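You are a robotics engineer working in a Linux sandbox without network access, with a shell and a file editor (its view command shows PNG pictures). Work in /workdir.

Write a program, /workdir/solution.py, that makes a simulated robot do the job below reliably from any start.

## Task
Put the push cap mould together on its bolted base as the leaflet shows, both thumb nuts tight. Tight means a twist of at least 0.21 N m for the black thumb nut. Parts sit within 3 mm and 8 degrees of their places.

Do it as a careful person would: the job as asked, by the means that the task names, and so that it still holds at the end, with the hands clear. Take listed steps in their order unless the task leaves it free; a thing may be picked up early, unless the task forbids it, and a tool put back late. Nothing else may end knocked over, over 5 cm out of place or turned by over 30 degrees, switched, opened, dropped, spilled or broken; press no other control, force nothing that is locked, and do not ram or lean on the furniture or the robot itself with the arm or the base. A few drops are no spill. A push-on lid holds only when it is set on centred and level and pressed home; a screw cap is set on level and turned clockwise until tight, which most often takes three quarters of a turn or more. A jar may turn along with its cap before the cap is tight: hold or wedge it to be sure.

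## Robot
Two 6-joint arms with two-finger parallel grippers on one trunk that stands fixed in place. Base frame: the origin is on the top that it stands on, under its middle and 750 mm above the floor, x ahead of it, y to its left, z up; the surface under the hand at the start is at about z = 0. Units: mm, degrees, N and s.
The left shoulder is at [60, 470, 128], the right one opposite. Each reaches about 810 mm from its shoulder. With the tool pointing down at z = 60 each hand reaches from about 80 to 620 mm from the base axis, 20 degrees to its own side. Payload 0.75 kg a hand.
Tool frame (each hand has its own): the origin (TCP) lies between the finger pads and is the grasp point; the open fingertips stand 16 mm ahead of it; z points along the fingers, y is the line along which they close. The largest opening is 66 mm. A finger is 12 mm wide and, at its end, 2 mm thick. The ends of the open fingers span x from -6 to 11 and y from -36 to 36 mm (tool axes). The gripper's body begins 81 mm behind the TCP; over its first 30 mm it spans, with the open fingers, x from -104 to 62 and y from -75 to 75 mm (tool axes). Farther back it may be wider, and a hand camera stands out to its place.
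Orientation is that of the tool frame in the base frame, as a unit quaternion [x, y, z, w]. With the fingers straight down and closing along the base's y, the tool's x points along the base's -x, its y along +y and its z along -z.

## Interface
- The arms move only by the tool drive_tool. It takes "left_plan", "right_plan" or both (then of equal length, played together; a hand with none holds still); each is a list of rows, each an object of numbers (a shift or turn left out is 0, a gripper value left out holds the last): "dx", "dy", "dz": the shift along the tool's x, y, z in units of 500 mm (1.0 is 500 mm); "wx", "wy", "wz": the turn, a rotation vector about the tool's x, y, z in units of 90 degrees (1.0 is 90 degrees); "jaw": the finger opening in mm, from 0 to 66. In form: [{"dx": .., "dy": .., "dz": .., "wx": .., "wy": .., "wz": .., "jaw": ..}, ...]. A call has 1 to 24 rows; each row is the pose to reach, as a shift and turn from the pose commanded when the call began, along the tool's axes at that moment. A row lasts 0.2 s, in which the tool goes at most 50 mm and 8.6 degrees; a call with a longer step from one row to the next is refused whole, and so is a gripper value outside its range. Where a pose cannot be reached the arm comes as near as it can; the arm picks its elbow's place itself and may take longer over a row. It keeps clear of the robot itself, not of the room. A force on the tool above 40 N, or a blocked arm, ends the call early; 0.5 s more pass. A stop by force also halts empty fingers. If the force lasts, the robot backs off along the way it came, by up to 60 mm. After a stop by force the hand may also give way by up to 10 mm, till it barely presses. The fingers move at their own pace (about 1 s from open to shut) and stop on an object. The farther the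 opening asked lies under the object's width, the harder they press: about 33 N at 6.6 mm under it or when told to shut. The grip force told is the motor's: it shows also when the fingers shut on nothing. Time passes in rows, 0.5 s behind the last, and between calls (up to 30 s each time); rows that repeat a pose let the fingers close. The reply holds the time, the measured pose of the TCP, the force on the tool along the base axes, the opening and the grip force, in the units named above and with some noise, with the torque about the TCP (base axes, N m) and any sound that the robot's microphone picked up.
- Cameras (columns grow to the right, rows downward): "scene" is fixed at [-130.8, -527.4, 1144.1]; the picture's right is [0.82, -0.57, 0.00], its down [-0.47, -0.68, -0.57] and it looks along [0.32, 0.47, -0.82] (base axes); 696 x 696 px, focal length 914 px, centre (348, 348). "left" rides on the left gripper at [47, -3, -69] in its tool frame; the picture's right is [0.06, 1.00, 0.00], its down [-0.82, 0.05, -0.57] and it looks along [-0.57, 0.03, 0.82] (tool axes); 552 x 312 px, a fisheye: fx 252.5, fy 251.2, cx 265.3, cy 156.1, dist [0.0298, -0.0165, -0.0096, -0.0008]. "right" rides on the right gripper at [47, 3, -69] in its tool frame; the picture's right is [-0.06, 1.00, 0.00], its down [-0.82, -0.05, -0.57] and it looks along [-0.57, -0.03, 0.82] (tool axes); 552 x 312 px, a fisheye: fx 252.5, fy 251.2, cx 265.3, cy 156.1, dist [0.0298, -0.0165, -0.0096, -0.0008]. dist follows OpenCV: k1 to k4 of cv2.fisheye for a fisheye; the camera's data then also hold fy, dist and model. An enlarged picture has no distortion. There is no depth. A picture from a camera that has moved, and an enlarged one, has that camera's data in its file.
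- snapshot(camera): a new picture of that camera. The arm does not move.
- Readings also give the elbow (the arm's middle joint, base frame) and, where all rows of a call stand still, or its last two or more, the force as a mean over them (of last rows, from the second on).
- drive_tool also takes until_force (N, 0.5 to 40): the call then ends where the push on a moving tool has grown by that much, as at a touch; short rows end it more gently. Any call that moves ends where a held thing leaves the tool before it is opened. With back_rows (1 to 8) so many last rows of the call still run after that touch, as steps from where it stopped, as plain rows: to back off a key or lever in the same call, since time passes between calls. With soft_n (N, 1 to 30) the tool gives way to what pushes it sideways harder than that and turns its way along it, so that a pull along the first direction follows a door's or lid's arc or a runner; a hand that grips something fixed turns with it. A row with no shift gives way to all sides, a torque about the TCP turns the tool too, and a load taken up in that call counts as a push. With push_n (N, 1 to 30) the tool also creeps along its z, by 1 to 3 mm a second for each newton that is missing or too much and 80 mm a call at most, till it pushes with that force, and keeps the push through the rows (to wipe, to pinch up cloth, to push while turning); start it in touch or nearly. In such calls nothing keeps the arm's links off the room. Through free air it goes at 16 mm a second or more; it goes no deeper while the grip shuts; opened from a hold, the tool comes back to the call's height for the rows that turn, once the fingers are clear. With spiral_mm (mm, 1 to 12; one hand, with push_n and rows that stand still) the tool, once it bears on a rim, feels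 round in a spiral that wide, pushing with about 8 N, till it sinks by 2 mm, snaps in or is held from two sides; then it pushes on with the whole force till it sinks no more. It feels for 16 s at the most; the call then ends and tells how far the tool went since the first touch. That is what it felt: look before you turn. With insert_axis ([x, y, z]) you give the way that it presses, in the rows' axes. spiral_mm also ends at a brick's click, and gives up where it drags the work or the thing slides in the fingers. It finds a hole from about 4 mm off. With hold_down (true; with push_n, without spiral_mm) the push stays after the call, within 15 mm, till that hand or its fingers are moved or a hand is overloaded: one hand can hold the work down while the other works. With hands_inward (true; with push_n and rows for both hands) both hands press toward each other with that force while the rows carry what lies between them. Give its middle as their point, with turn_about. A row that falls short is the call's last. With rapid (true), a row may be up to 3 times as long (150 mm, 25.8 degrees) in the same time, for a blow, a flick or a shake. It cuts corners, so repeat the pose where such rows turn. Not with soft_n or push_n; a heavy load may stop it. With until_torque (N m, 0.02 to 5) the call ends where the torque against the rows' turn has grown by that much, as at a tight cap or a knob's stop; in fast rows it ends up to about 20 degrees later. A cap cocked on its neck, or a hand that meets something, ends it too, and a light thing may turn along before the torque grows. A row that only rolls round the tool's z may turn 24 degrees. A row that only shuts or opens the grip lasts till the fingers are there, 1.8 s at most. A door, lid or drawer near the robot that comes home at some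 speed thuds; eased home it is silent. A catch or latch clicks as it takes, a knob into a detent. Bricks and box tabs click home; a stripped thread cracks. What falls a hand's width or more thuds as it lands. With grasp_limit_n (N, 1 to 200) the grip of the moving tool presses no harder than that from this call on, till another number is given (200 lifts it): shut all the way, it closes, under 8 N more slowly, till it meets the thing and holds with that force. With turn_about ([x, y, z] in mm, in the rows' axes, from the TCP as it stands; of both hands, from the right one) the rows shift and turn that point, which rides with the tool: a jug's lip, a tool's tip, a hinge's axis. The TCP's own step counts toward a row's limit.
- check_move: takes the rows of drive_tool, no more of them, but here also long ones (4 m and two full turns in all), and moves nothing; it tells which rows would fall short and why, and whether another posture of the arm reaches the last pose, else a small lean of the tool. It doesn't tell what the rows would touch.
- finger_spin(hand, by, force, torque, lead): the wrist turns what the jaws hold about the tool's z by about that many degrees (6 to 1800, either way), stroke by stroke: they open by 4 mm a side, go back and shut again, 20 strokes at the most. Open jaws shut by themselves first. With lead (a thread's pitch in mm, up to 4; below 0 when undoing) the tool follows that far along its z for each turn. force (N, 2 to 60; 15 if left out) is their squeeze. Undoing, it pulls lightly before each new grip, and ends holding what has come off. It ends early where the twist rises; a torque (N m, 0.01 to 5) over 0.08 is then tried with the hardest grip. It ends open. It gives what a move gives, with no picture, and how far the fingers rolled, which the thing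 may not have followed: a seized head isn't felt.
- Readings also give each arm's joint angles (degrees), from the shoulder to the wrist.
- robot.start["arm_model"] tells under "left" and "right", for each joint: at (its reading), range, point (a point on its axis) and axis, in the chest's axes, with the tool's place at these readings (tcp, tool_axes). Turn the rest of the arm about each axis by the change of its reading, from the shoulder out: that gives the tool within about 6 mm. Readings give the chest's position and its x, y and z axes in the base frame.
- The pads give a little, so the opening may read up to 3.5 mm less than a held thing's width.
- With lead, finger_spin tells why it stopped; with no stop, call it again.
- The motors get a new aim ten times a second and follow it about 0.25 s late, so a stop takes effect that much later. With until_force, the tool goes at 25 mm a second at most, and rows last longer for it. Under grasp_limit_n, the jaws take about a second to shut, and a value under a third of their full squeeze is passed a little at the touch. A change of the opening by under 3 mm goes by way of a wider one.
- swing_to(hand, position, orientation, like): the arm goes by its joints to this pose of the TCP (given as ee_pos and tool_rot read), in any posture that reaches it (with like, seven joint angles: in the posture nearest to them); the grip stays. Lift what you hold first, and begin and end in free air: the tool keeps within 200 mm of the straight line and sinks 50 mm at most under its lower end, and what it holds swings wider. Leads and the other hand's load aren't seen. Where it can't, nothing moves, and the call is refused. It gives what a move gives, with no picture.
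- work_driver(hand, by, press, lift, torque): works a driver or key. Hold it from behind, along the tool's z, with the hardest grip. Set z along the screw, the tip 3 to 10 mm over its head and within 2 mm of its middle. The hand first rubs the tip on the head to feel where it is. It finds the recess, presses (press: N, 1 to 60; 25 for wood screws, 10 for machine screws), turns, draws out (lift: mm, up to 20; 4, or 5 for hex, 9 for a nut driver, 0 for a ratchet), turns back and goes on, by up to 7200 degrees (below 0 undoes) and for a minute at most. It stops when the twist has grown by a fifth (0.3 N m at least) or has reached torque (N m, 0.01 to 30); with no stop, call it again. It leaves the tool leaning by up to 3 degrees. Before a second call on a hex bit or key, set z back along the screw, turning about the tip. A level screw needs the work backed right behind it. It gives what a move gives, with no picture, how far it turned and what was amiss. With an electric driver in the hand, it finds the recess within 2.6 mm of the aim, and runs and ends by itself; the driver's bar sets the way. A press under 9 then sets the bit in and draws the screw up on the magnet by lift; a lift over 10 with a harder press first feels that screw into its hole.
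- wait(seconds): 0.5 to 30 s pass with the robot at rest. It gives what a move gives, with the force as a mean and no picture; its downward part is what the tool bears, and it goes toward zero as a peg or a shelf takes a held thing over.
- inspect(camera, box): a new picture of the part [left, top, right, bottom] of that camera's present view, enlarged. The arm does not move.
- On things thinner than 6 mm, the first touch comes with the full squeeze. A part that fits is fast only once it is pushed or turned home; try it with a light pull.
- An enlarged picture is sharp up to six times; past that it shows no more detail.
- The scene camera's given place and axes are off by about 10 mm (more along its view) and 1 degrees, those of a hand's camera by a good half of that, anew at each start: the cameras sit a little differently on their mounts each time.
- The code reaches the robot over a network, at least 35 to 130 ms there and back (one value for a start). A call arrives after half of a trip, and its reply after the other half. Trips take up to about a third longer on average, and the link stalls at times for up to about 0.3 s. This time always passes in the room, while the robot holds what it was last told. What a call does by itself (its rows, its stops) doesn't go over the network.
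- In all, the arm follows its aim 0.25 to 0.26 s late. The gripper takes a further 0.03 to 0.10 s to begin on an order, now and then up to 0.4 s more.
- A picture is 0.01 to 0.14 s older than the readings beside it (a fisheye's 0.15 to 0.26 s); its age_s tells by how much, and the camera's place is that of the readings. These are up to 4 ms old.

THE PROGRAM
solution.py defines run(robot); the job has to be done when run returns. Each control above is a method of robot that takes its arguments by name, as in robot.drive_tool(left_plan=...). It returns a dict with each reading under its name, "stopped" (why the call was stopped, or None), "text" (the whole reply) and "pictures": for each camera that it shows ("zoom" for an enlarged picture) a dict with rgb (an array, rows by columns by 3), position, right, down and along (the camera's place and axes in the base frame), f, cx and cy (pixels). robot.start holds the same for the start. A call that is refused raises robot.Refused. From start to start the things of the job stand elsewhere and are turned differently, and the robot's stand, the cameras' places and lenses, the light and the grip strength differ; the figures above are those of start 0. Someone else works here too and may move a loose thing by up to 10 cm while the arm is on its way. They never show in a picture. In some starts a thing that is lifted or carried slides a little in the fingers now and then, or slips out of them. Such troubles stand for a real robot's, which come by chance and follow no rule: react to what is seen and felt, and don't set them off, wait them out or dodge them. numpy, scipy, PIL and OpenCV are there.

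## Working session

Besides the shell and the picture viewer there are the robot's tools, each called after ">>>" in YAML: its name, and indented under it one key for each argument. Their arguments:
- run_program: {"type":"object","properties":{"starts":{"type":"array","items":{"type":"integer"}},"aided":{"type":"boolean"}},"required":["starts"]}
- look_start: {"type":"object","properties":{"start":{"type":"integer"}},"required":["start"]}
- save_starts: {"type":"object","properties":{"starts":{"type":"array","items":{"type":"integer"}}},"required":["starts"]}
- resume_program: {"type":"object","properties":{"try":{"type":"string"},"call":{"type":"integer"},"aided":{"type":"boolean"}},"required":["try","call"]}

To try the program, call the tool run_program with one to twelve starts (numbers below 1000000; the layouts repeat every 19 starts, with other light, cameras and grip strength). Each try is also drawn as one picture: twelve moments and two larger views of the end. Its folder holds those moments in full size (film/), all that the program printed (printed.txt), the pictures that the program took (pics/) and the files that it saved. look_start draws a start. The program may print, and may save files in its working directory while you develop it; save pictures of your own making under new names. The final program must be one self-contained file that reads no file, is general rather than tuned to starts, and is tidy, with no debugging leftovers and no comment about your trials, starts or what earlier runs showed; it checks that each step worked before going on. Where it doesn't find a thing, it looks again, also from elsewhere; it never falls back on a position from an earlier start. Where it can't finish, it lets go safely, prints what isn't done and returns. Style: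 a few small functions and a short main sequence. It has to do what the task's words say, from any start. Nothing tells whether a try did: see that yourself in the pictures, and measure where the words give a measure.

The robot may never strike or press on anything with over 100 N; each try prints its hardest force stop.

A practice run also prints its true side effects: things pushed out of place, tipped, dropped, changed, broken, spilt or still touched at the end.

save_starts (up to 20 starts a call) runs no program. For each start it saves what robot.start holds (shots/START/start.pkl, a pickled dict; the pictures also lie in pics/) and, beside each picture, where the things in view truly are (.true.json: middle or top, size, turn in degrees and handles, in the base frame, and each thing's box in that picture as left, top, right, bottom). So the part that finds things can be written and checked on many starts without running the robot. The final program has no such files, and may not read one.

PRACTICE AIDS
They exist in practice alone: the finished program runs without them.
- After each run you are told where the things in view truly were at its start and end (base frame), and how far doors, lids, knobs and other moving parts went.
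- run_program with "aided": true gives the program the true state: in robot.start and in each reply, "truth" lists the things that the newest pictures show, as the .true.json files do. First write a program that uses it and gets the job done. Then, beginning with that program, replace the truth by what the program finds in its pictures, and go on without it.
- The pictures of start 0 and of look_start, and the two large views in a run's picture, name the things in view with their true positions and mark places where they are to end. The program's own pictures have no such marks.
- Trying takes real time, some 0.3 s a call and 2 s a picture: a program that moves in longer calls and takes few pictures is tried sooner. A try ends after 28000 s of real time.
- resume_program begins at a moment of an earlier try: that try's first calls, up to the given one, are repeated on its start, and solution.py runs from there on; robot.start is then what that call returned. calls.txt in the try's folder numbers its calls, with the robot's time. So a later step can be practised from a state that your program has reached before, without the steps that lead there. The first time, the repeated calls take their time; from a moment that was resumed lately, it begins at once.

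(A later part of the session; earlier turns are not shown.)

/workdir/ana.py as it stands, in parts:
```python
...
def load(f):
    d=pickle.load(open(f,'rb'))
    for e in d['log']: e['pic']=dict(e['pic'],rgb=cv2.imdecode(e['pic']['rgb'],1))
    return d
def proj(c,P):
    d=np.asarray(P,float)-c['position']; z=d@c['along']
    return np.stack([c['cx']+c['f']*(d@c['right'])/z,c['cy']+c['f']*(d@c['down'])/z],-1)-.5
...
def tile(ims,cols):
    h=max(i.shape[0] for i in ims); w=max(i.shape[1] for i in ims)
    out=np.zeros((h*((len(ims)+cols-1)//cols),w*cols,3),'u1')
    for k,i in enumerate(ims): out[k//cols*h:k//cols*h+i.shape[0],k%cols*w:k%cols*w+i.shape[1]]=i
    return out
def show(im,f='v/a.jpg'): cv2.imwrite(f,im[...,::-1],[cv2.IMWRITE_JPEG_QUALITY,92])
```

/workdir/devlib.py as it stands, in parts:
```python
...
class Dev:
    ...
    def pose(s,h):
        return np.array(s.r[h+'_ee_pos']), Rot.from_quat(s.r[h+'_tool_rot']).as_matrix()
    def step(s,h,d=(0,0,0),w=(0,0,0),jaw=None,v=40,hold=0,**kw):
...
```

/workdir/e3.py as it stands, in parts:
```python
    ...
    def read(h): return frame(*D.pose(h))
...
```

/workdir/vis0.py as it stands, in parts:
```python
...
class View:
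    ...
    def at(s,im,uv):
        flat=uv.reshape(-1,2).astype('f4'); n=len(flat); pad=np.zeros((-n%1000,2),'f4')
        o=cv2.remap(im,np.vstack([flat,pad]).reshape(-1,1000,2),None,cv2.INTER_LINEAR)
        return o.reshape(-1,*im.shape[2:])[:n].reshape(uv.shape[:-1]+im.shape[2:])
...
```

View /workdir/v/a.jpg

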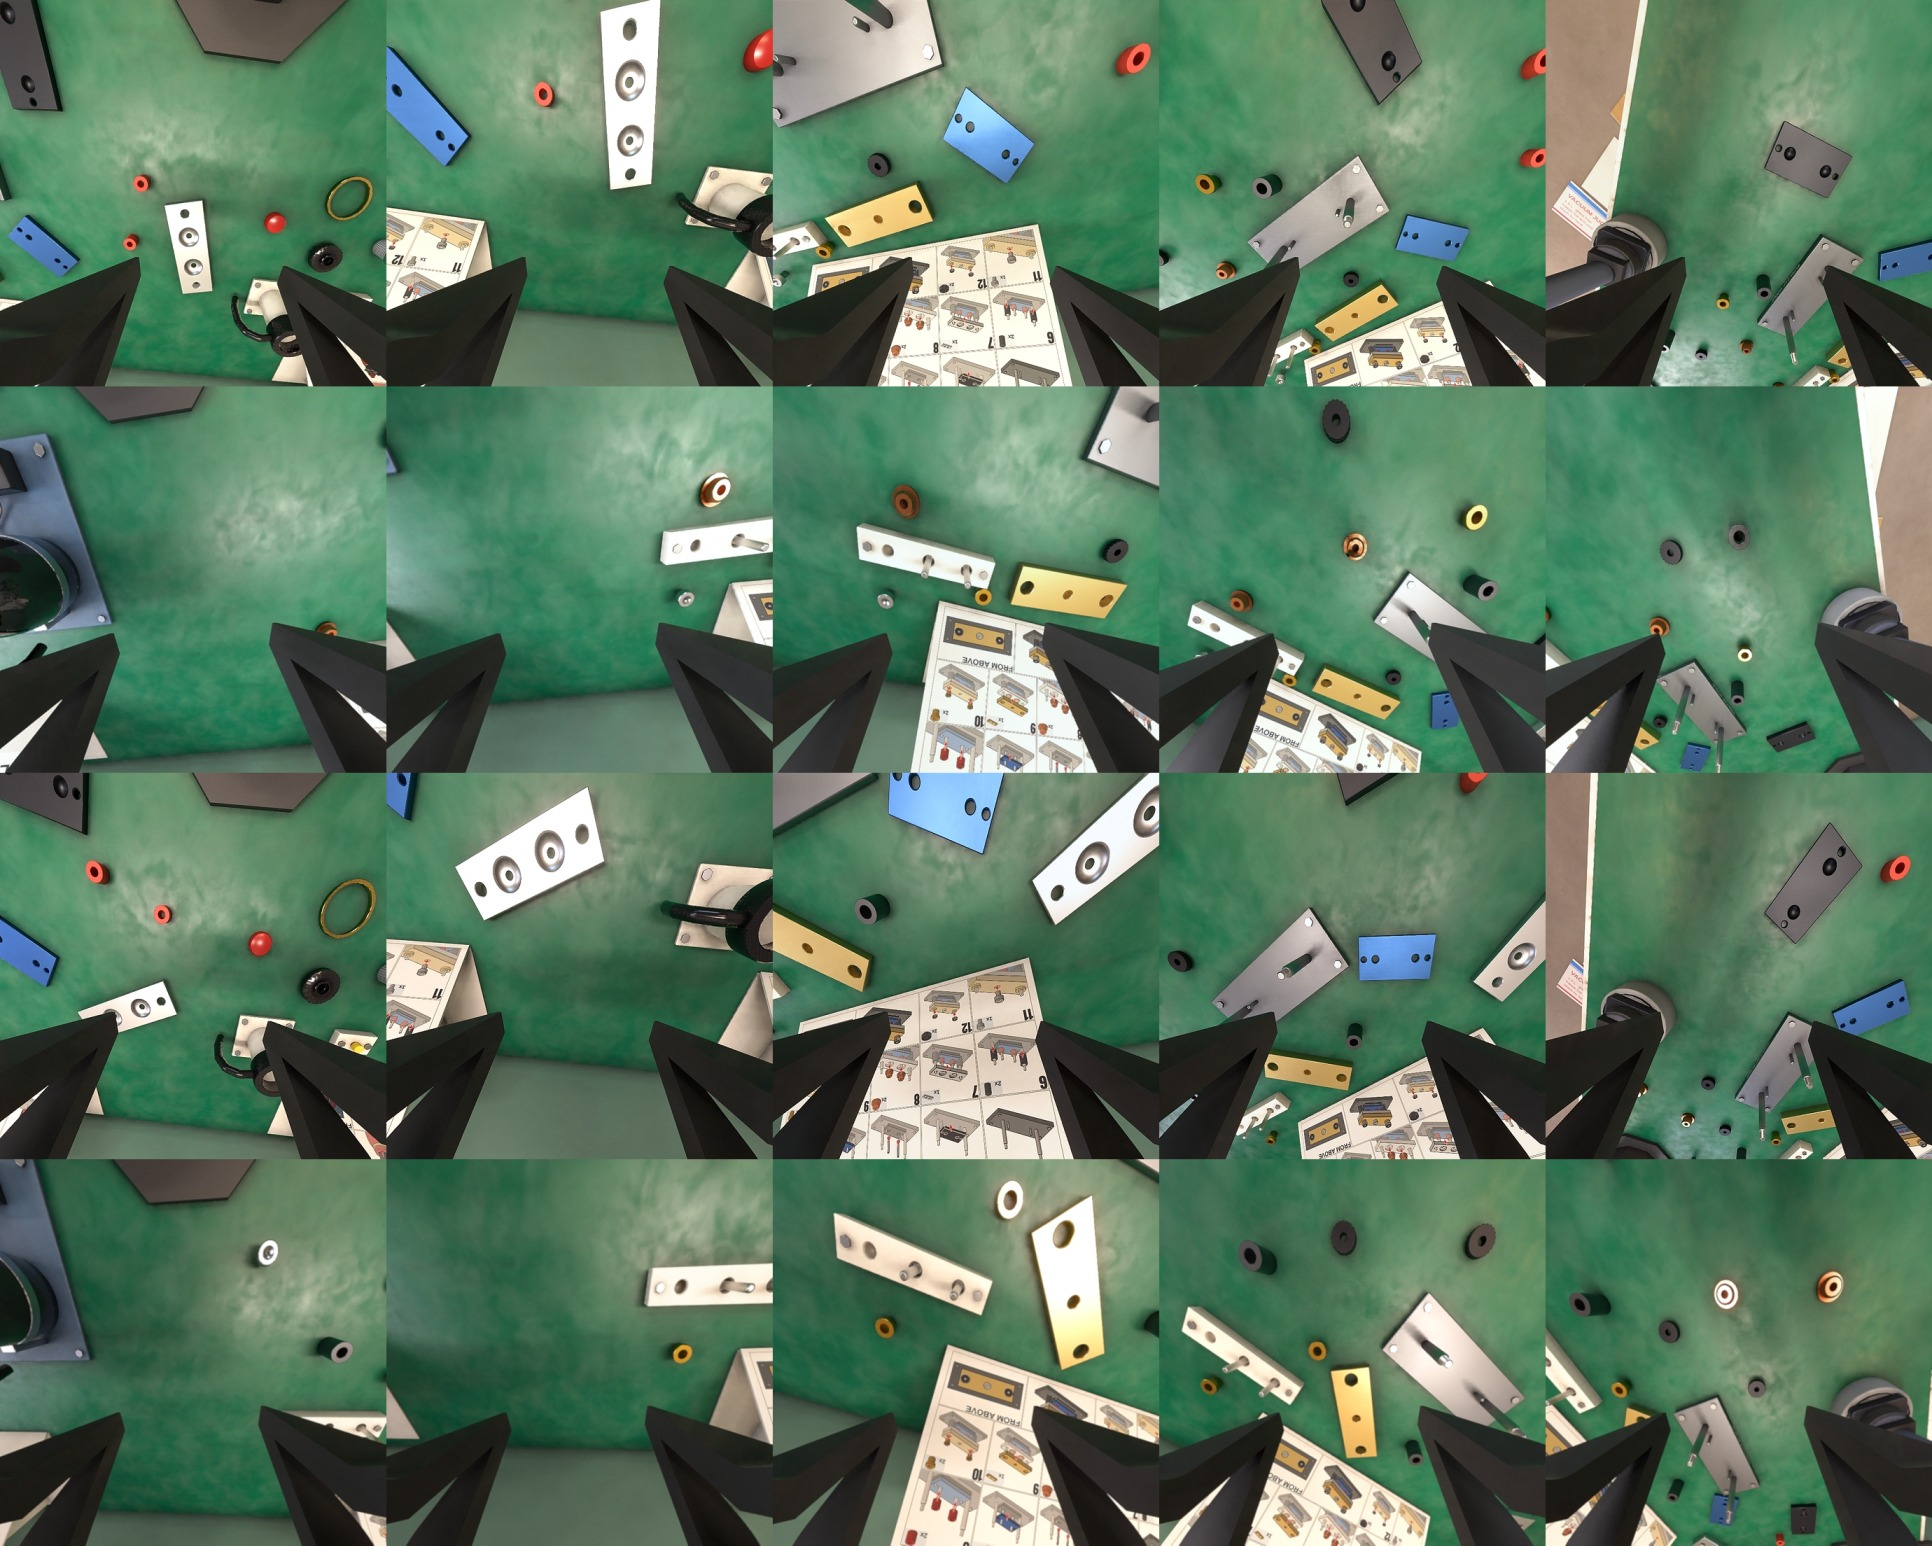

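```bash
cd /workdir
mkdir -p src && cat > src/a_geom.py <<'EOF'
"""Puts the push cap mould together. The hand cameras measure every pose by fitting shape models to edges."""
import itertools
from dataclasses import dataclass, field

import cv2
import numpy as np
from scipy.spatial.transform import Rotation

inv, norm = np.linalg.inv, np.linalg.norm


# ---------------------------------------------------------------- poses (4 x 4 matrices; mm and degrees)

def pose(at=(0, 0, 0), turn=(0, 0, 0)):
    T = np.eye(4)
    T[:3, :3], T[:3, 3] = cv2.Rodrigues(np.radians(np.array(turn, float)))[0], at
    return T


def frame(at, rotation):
    return pose(at, rotation.as_rotvec(degrees=True))


def upright(x, y, z=0, yaw=0):
    return pose((x, y, z), (0, 0, yaw))


def raised(T, by):
    return pose((0, 0, by)) @ T


def apply(T, points):
    return np.asarray(points, float) @ T[:3, :3].T + T[:3, 3]


def turn_of(T):
    return Rotation.from_matrix(T[:3, :3]).as_rotvec(degrees=True)


def yaw_of(T):
    return np.degrees(np.arctan2(T[1, 0], T[0, 0]))


def nudged(T, by):
    """T shifted by by[:3] and turned about its own origin by by[3:]."""
    out = pose(turn=by[3:]) @ T
    out[:3, 3] = T[:3, 3] + by[:3]
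    return out


def gap(A, B):
    """The nudge that takes B to A."""
    return np.r_[A[:3, 3] - B[:3, 3], turn_of(A @ inv(B))]


def swing(a, b):
    """The shortest turn from direction a to direction b."""
    axis = np.cross(a, b)
    return axis / (norm(axis) + 1e-12) * np.degrees(np.arctan2(norm(axis), np.dot(a, b)))


def wrapped(angle):
    return (angle + 180) % 360 - 180


# ---------------------------------------------------------------- shapes

def quad(x0, x1, y0, y1, z):
    return [(x0, y0, z), (x1, y0, z), (x1, y1, z), (x0, y1, z)]


def box(x0, x1, y0, y1, z0, z1):
    return quad(x0, x1, y0, y1, z0) + quad(x0, x1, y0, y1, z1)


def slab(length, width, height):
    return box(-length / 2, length / 2, -width / 2, width / 2, 0, height)


def pair(x, *rest):
    return [(x, *rest), (-x, *rest)]


def line(a, b, step):
    a, along = np.array(a, float), np.subtract(b, a)
    n = max(1, int(norm(along) / step))
    return np.c_[a + np.outer((np.arange(n) + .5) / n, along), np.tile(along / norm(along), (n, 1))]


def ring(x, y, r, z, step):
    a = np.linspace(0, 2 * np.pi, max(10, int(6.3 * r / step)), endpoint=False)
    return np.c_[x + r * np.cos(a), y + r * np.sin(a), z + 0 * a, -np.sin(a), np.cos(a), 0 * a]


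def faces(corners):
    """Outward normals and offsets of a block's six faces."""
    c = corners[np.array([(0, 1, 2, 3), (4, 5, 6, 7), (0, 1, 5, 4), (1, 2, 6, 5), (2, 3, 7, 6), (3, 0, 4, 7)])]
    n = np.cross(c[:, 2] - c[:, 0], c[:, 3] - c[:, 1])
    n *= (np.sign((n * (c.mean(1) - corners.mean(0))).sum(1)) / norm(n, axis=1))[:, None]
    return n, (n * c.mean(1)).sum(1)


class Shape:
    """Convex blocks (8 corners), upright rods (x, y, r, z0, z1) and the rims of holes (x, y, r, z)."""

    def __init__(self, blocks=(), rods=(), rims=()):
        self.blocks, self.rods, self.rims = [np.array(b, float) for b in blocks], rods, rims
        self.faces = [faces(b) for b in self.blocks]

    def outline(self, eye, step):
        """Points on the edges and silhouettes for this eye, and the edges' directions there."""
        out = [line(c[i], c[j], step) for c in self.blocks for k in range(4)
               for i, j in ((k, (k + 1) % 4), (k + 4, (k + 1) % 4 + 4), (k, k + 4))]
        out += [ring(*rim, step) for rim in self.rims]
        for x, y, r, z0, z1 in self.rods:
            out += [ring(x, y, r, z0, step), ring(x, y, r, z1, step)]
            away = np.hypot(eye[0] - x, eye[1] - y)
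            if away > r and z1 - z0 > 5:
                for a in np.arctan2(eye[1] - y, eye[0] - x) + np.arccos(r / away) * np.array([1, -1]):
                    foot = x + r * np.cos(a), y + r * np.sin(a)
                    out.append(line((*foot, z0), (*foot, z1), step))
        return np.hsplit(np.vstack(out), 2)

    def hides(self, points, eye, grow=-.1):
        ray = eye - points + 1e-7
        hidden = np.zeros(len(points), bool)
        for n, offset in self.faces:
            rate = ray @ n.T
            t = (offset + grow - points @ n.T) / rate
            hidden |= np.where(rate < 0, t, 0).max(1).clip(0) < np.where(rate > 0, t, 1).min(1).clip(None, 1)
        flat = (ray[:, :2] ** 2).sum(1)
        for x, y, r, z0, z1 in self.rods:
            off = points[:, :2] - (x, y)
            mid = -(off * ray[:, :2]).sum(1) / flat
            half = np.sqrt((mid ** 2 - ((off ** 2).sum(1) - (r + grow) ** 2) / flat).clip(0))
            t = (np.array([[z0 - grow], [z1 + grow]]) - points[:, 2]) / ray[:, 2]
            hidden |= np.maximum(mid - half, t.min(0)).clip(0) < np.minimum(mid + half, t.max(0)).clip(None, 1)
        return hidden

    def distance(self, points):
        """How far each point lies outside the shape, at least."""
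        out = [(points @ n.T - offset).max(1) for n, offset in self.faces]
        out += [np.max([norm(points[:, :2] - (x, y), axis=1) - r, z0 - points[:, 2], points[:, 2] - z1], 0)
                for x, y, r, z0, z1 in self.rods]
        return np.min(out, 0)


EOF
cat > src/c_view.py <<'EOF'
# ---------------------------------------------------------------- pictures

def sample(image, uv):
    flat = uv.reshape(-1, 2).astype("f4")
    grid = np.vstack([flat, np.zeros((1000 - len(flat) % 1000, 2), "f4")]).reshape(-1, 1000, 2)
    values = cv2.remap(image, grid, None, cv2.INTER_LINEAR).reshape(-1, *image.shape[2:])
    return values[:len(flat)].reshape(uv.shape[:-1] + image.shape[2:])


def grain(image, blur, floor):
    """Edge directions as unit complex numbers of twice the angle; faint edges give shorter ones."""
    soft = cv2.GaussianBlur(np.log(image + 25), (0, 0), blur)
    slope = (cv2.Sobel(soft, -1, 1, 0, ksize=1) + 1j * cv2.Sobel(soft, -1, 0, 1, ksize=1)) / 2
    return (slope ** 2).sum(2) / ((abs(slope) ** 2).sum(2) + floor ** 2)


def match(field, uv, normals):
    """For every shift (wrapping round) of these edge points, how well they agree with a grain's spectrum."""
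    mark = np.zeros(field.shape, complex)
    col, row = np.round(uv).astype(int).T
    np.add.at(mark, (row % mark.shape[0], col % mark.shape[1]), (normals @ (1, 1j)) ** 2 / len(uv))
    return np.fft.ifft2(field * np.fft.fft2(mark).conj()).real


class View:
    """An enlarged picture. T is the camera's pose, open marks the pixels that the hand does not cover."""

    def __init__(self, picture):
        axes = np.c_[picture["right"], picture["down"], picture["along"]]
        self.given = self.T = frame(picture["position"], Rotation.from_matrix(axes))
        self.f, self.centre = picture["f"], np.array([picture["cx"], picture["cy"]]) - .5
        self.image = cv2.GaussianBlur(np.asarray(picture["rgb"], "f4"), (0, 0), .7)
        self.open = np.pad(np.ones(np.subtract(self.image.shape[:2], 8), "f4"), 4)

    @property
    def eye(self):
        return self.T[:3, 3]

    def project(self, points):
        p = (points - self.eye) @ self.T[:3, :3]
        return self.centre + self.f * p[..., :2] / np.maximum(p[..., 2:], 1)

    def ray(self, uv):
        return self.T[:3, :3] @ np.r_[(uv - self.centre) / self.f, 1]

    def cover(self, points, margin):
        hull = cv2.convexHull(self.project(points).astype("i4"))
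        cv2.fillConvexPoly(self.open, hull, 0)
        cv2.polylines(self.open, [hull], True, 0, 2 * margin)

    def sees(self, points, others=()):
        seen = sample(self.open, self.project(points)) > .99
        for shape, T in others:
            seen &= ~shape.hides(apply(inv(T), points), apply(inv(T), self.eye))
        return seen

    def colours(self, points):
        return sample(self.image, self.project(points))

    def edges(self, shape, T, others=(), spacing=3):
        """The edge points that should show: their places, pixels and normals in the picture."""
        eye = apply(inv(T), self.eye)
        points, along = shape.outline(eye, spacing * norm(eye) / self.f)
        seen = ~shape.hides(points, eye) & self.sees(apply(T, points), others)
        points, ahead = apply(T, points[seen]), apply(T, (points + .01 * along)[seen])
        uv = self.project(points)
        normals = (self.project(ahead) - uv)[:, ::-1] * (1, -1)
        return points, uv, normals / norm(normals, axis=1, keepdims=True)

    def slide(self, shape, T, reach, others=()):
        """T moved across the line of sight, by up to reach mm, to where its edges agree best."""
        _, uv, normals = self.edges(shape, T, others)
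        if len(uv) < 12:
            return T
        field = np.pad(grain(self.image, 1.5, .03) * self.open, (0, 88))
        score = np.fft.fftshift(match(np.fft.fft2(field), uv, normals))
        shifts = np.moveaxis(np.indices(score.shape)[::-1], 0, 2) - np.array(score.shape[::-1]) // 2
        near = norm(shifts, axis=2) <= reach * self.f / norm(T[:3, 3] - self.eye)
        turn = swing(self.ray(uv.mean(0)), self.ray(uv.mean(0) + shifts[near][score[near].argmax()]))
        return pose(self.eye, turn) @ pose(-self.eye) @ T

    def steps(self, uv, normals, reach):
        """Colour steps along each normal: their offsets in pixels and their strengths (0 to 1)."""
        offsets = np.arange(-reach - 2, reach + 3.)
        profile = sample(self.image, uv[:, None] + offsets[:, None] * normals[:, None])
        size = norm(profile[:, 2:] - profile[:, :-2], axis=2)
        a, b, c = size[:, :-2], size[:, 1:-1], size[:, 2:]
        strength = ((b > a) & (b >= c)) * b ** 2 / (b ** 2 + (.12 * profile[:, 2:-2].mean(2) + 3) ** 2)
        return offsets[2:-2] + ((c - a) / np.maximum(4 * b - 2 * a - 2 * c, 1e-6)).clip(-.5, .5), strength

    def fit(self, shape, guess, spread, others=(), reaches=(10, 5, 3)):
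        """The pose that lays the shape on the picture's edges, the share found, and its information matrix."""
        T, prior = guess, np.diag(1 / np.square(spread))
        for reach in reaches:
            points, uv, normals = self.edges(shape, T, others)
            if len(uv) < 12:
                return guess, 0., np.zeros((6, 6))
            moved = [self.project(apply(nudged(T, d) @ inv(T), points)) for d in np.eye(6) / 100]
            J = 100 * ((moved - uv) * normals).sum(2).T
            offsets, strength = self.steps(uv, normals, reach)
            change, pull = np.zeros(6), prior @ gap(T, guess)
            for width in np.geomspace(reach / 2, max(.7, reach / 8), 8):
                vote = strength * np.exp(-.5 * ((offsets - (J @ change)[:, None]) / width) ** 2)
                support = vote.sum(1)
                weight = 1 / (support + .15) / (2 * width) ** 2
                information = (J.T * weight * support) @ J
                change = np.linalg.solve(information + prior, J.T @ (weight * (vote * offsets).sum(1)) - pull)
            T = nudged(T, change)
        return T, support.clip(0, 1).mean(), information


EOF
cat > tools.py <<'EOF'
from ana import *
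import glob
for f in sorted(glob.glob('/workdir/src/*.py')): exec(compile(open(f).read(),f,'exec'))
def draw(v,items,k=1,im=None):
    if im is None: im=cv2.resize(v.image,None,fx=k,fy=k,interpolation=cv2.INTER_CUBIC).clip(0,255).astype('u1')
    for S,T,*o in items:
        P,uv,n=v.edges(S,T,*o)
        if not len(uv): continue
        off,st=v.steps(uv,n,3); w=(st*np.exp(-.5*off**2)).sum(1)
        for u,x in zip(uv,w): cv2.circle(im,tuple(int(a) for a in (u+.5)*k),0 if k<1.5 else 1,(0,255,255) if x>.3 else (255,0,255),-1)
    return im
def tune(make,th,items,its=4,spread=(10,10,10,3,3,3),reach=(8,4),width=1.2,sig=1.,keep=False):
    keys=list(th)
    for it in range(its):
        A=np.eye(len(keys))/sig**2; b=np.zeros(len(keys)); qs=[]
        for k,(v,T,*ex) in enumerate(items):
            S=make(*ex,**th); T,q,H=v.fit(S,T,spread,reaches=reach); items[k]=(v,T,*ex); qs.append(q)
            eye=apply(inv(T),v.eye); step=3*norm(eye)/v.f; P0=S.outline(eye,step)[0]; ok=~S.hides(P0,eye)&v.sees(apply(T,P0))
            P,uv,n=v.edges(S,T); off,st=v.steps(uv,n,6); vote=st*np.exp(-.5*(off/width)**2); su=vote.sum(1); res=(vote*off).sum(1)/(su+1e-9); w=su/(su+.15)
            J=100*(([v.project(apply(nudged(T,d)@inv(T),P)) for d in np.eye(6)/100]-uv)*n).sum(2).T
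            G=np.stack([((v.project(apply(T,make(*ex,**{**th,a:th[a]+1e-6}).outline(eye,step)[0][ok]))-uv)*n).sum(1)*1e6 for a in keys],1)
            Hj=inv((J.T*w)@J+np.diag(1/np.square(spread))); C=(G.T*w)@J
            A+=(G.T*w)@G-C@Hj@C.T; b+=G.T@(w*res)-C@Hj@J.T@(w*res)
        th={a:th[a]+float(np.clip(dx,-1.5,1.5)) for a,dx in zip(keys,np.linalg.solve(A,b))}
    print(np.array(qs),{a:round(x,2) for a,x in th.items()})
    return th
def readpose(r,h): return frame(r[h+'_ee_pos'],Rot.from_quat(r[h+'_tool_rot']))
def things(T): return T['things'] if isinstance(T,dict) else (T or [])
EOF
cat > t2.py <<'EOF'
from tools import *
def fing(o,xb,y0,t,xb2,xa2,y1,y2,xa=8):
    return Shape([np.array(quad(xb,xa,o/2+y0,o/2+y0+t,16)+quad(xb2,xa2,o/2+y1,o/2+y2,-34))*(1,s,1) for s in(1,-1)])
th=dict(xb=-3,y0=0,t=1.6,xb2=-24,xa2=24,y1=0,y2=26)
items=[];R=[]
for f in ('sur2','sur9','sur11','sur16','cal7','cal18'):
    for e in load(f'data/{f}.pkl')['log']:
        if e['tag'] in('open','mid'):
            h=e['cam']; v=View(e['pic']); v.T=inv(readpose(e['read'],h))@v.T; o=e['read'][h+'_opening']
            T=v.slide(fing(o,**th),np.eye(4),10); T=pose(T[:3,3])
            items.append((v,v.fit(fing(o,**th),T,[5,5,5,.01,.01,.01],reaches=(30,20,12))[0],o))
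th=tune(fing,th,items,its=8,spread=[5,5,5,.001,.001,.001],reach=(20,),width=4)
th=tune(fing,th,items,its=5,spread=[5,5,5,.001,.001,.001],width=2)
th=tune(fing,th,items,its=3,spread=[5,5,5,.3,.3,.3],sig=.03)
G=np.array([gap(T,np.eye(4)) for v,T,o in items]); print(np.c_[G[::2],G[1::2]-G[::2]]); print(G.mean(0),G.std(0))
show(tile([draw(v,[(fing(o,**th),T)]) for v,T,o in items[:3]],3))
EOF
time python3 t2.py
```

```text
[0.44 0.41 0.43 0.28 0.38 0.28 0.38 0.38 0.33 0.35 0.32 0.19 0.49 0.4  0.3  0.38 0.34 0.47 0.7  0.26 0.29 0.25 0.31 0.31] {'xb': -1.52, 'y0': -0.76, 't': -0.46, 'xb2': -22.38, 'xa2': 23.66, 'y1': -0.76, 'y2': 20.73}
[0.2  0.18 0.23 0.11 0.19 0.09 0.18 0.15 0.12 0.18 0.18 0.06 0.23 0.16 0.09 0.14 0.17 0.26 0.36 0.1  0.17 0.1  0.11 0.14] {'xb': -1.09, 'y0': -0.97, 't': -0.14, 'xb2': -22.03, 'xa2': 23.64, 'y1': -0.9, 'y2': 19.74}
[0.26 0.27 0.34 0.14 0.28 0.22 0.18 0.25 0.17 0.24 0.2  0.07 0.36 0.23 0.29 0.25 0.23 0.41 0.46 0.12 0.18 0.21 0.26 0.36] {'xb': -1.04, 'y0': -0.99, 't': -0.03, 'xb2': -22.07, 'xa2': 23.65, 'y1': -0.88, 'y2': 19.65}
[[ -4.09   8.68  -6.24   0.34   0.19   0.67  -0.33  -1.52   0.97  -0.54   1.62   0.18]
 [  4.1    0.02  -4.63   0.35  -1.09  -0.56  -0.94   0.33   1.69  -0.1    2.35   0.92]
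 [  3.42  -1.62  -7.27  -0.21  -0.7   -0.18  -2.36   4.04   5.64   0.69  -1.74  -0.09]
 [  3.47  -9.53   6.47  -0.14   0.22  -0.18   2.01   4.45  -8.17  -0.17   2.97   0.04]
 [ -3.57   1.16  -3.88   0.75   1.4    0.96   0.57  -3.59  -3.37  -0.71  -1.88  -1.49]
 [  3.51   2.58  -2.61   0.78  -0.43  -0.05  -1.39  -6.38  -4.86  -0.06   0.88   1.07]
 [  1.97  -2.34  -2.12  -0.74  -1.06  -0.29  -0.54   0.08  -0.54   0.74   2.35   0.2 ]
 [  0.03  -0.69  -5.93   0.56  -2.31   1.1   -0.85  -0.93  -0.27   0.19   2.52  -1.07]
 [  3.61  -0.76 -11.16  -0.31  -0.83  -0.87  -0.61   2.04   0.5    0.84   1.22   0.75]
 [  8.79  -3.07 -10.39  -0.04  -0.05   0.24  -1.3    1.79   7.71   0.23   1.13   0.7 ]
 [  6.22   3.56   2.71   0.18  -0.14  -0.01   2.55  -4.06  -8.84  -0.41   0.81   0.2 ]
 [  4.99   1.66 -12.     0.1   -1.2   -1.5   -1.47   3.2    6.66   0.1   -1.07   0.78]]
[ 2.51 -0.05 -4.87  0.17 -0.04  0.03] [3.65 3.8  4.15 0.39 1.33 0.64]
real	0m8.089s
user	0m7.631s
sys	0m0.511s
```

View /workdir/v/a.jpg

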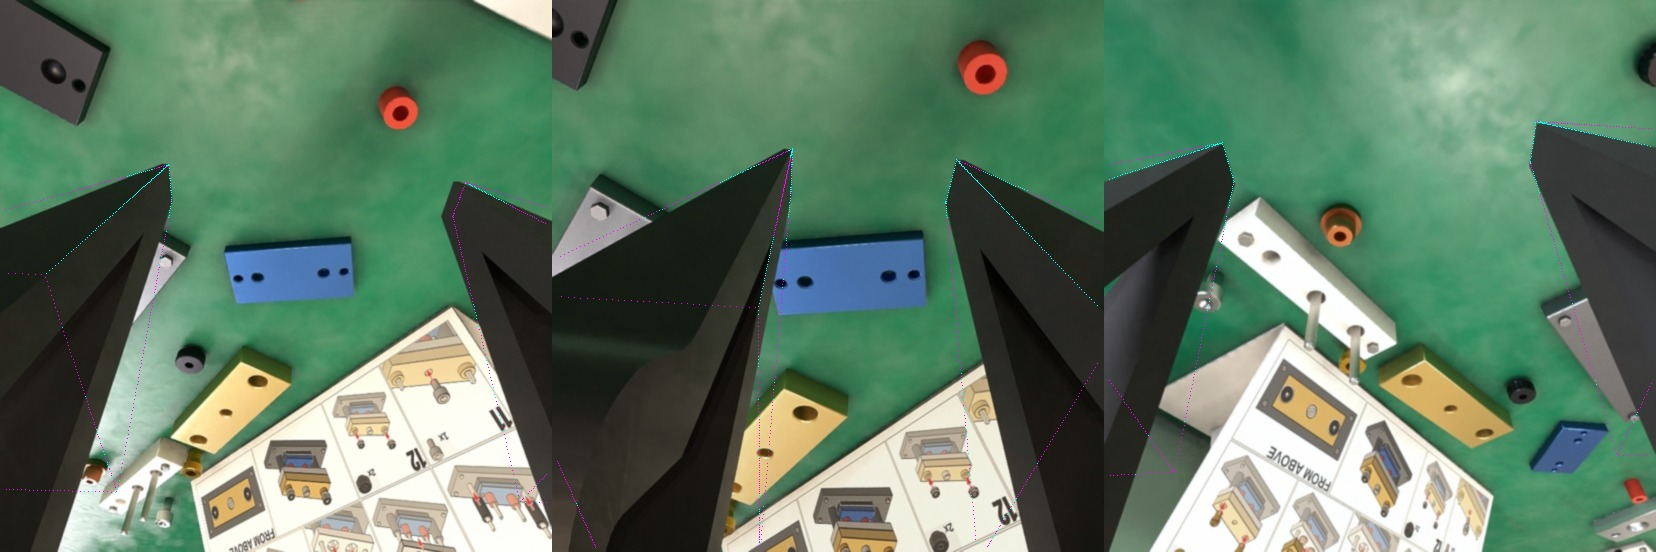

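```bash
cd /workdir && ls -la . src data runs && wc -l src/* *.py
```

```text
.:
total 100
drwxr-xr-x  9 agent agent 4096 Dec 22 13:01 .
drwxr-xr-x 22 root  root  4096 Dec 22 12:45 ..
-rw-r--r--  1 agent agent 1259 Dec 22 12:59 ana.py
drwxr-xr-x  2 agent agent 4096 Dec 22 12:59 data
-rw-r--r--  1 agent agent 2290 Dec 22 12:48 devlib.py
-rw-r--r--  1 agent agent 2650 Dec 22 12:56 dims.py
-rw-r--r--  1 agent agent 1010 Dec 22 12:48 e1.py
-rw-r--r--  1 agent agent 1419 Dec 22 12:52 e2.py
-rw-r--r--  1 agent agent 2395 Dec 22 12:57 e3.py
-rw-r--r--  1 agent agent  712 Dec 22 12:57 kin0.py
-rw-r--r--  1 agent agent  538 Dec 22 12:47 mont.py
drwxr-xr-x  2 agent agent 4096 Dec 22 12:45 pics
drwxr-xr-x 17 agent agent 4096 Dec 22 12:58 runs
drwxr-xr-x 21 agent agent 4096 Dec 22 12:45 shots
-rw-r--r--  1 agent agent 5920 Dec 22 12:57 solution.py
drwxr-xr-x  2 agent agent 4096 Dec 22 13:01 src
drwxr-xr-x  3 agent agent 4096 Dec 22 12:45 start0
-rw-r--r--  1 agent agent  830 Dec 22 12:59 t1.py
-rw-r--r--  1 agent agent 1033 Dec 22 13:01 t2.py
-rw-r--r--  1 agent agent 1893 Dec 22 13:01 tools.py
drwxr-xr-x  2 agent agent 4096 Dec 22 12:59 v
-rw-r--r--  1 agent agent 6059 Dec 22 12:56 vis0.py

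data:
total 26672
drwxr-xr-x 2 agent agent    4096 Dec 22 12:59 .
drwxr-xr-x 9 agent agent    4096 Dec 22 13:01 ..
-rw-r--r-- 1 agent agent 3870062 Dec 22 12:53 cal18.pkl
-rw-r--r-- 1 agent agent 3588816 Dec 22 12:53 cal7.pkl
-rw-r--r-- 1 agent agent 2841135 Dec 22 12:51 geo13.pkl
-rw-r--r-- 1 agent agent 3025224 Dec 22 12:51 geo18.pkl
-rw-r--r-- 1 agent agent 2194681 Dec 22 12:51 geo7.pkl
-rw-r--r-- 1 agent agent 2724589 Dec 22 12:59 sur11.pkl
-rw-r--r-- 1 agent agent 3107388 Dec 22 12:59 sur16.pkl
-rw-r--r-- 1 agent agent 3226067 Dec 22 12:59 sur2.pkl
-rw-r--r-- 1 agent agent 2707697 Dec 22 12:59 sur9.pkl

runs:
total 68
drwxr-xr-x 17 agent agent 4096 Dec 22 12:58 .
drwxr-xr-x  9 agent agent 4096 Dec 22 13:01 ..
drwxr-xr-x  4 agent agent 4096 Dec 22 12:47 002_start4
drwxr-xr-x  3 agent agent 4096 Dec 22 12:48 003_start4
drwxr-xr-x  4 agent agent 4096 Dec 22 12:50 004_start13
drwxr-xr-x  4 agent agent 4096 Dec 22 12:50 004_start18
drwxr-xr-x  4 agent agent 4096 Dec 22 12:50 004_start7
drwxr-xr-x  4 agent agent 4096 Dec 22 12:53 005_start18
drwxr-xr-x  4 agent agent 4096 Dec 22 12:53 005_start7
drwxr-xr-x  4 agent agent 4096 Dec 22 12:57 006_start11
drwxr-xr-x  4 agent agent 4096 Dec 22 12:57 006_start16
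drwxr-xr-x  4 agent agent 4096 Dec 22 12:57 006_start2
drwxr-xr-x  4 agent agent 4096 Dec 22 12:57 006_start9
drwxr-xr-x  4 agent agent 4096 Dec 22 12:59 007_start11
drwxr-xr-x  4 agent agent 4096 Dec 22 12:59 007_start16
drwxr-xr-x  4 agent agent 4096 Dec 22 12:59 007_start2
drwxr-xr-x  4 agent agent 4096 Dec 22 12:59 007_start9

src:
total 24
drwxr-xr-x 2 agent agent 4096 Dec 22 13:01 .
drwxr-xr-x 9 agent agent 4096 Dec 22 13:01 ..
-rw-r--r-- 1 agent agent 5137 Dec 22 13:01 a_geom.py
-rw-r--r-- 1 agent agent 5752 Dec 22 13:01 c_view.py
  147 src/a_geom.py
  111 src/c_view.py
   25 ana.py
   39 devlib.py
   40 dims.py
   26 e1.py
   26 e2.py
   38 e3.py
   12 kin0.py
   14 mont.py
   99 solution.py
   15 t1.py
   16 t2.py
   28 tools.py
  104 vis0.py
  740 total
```

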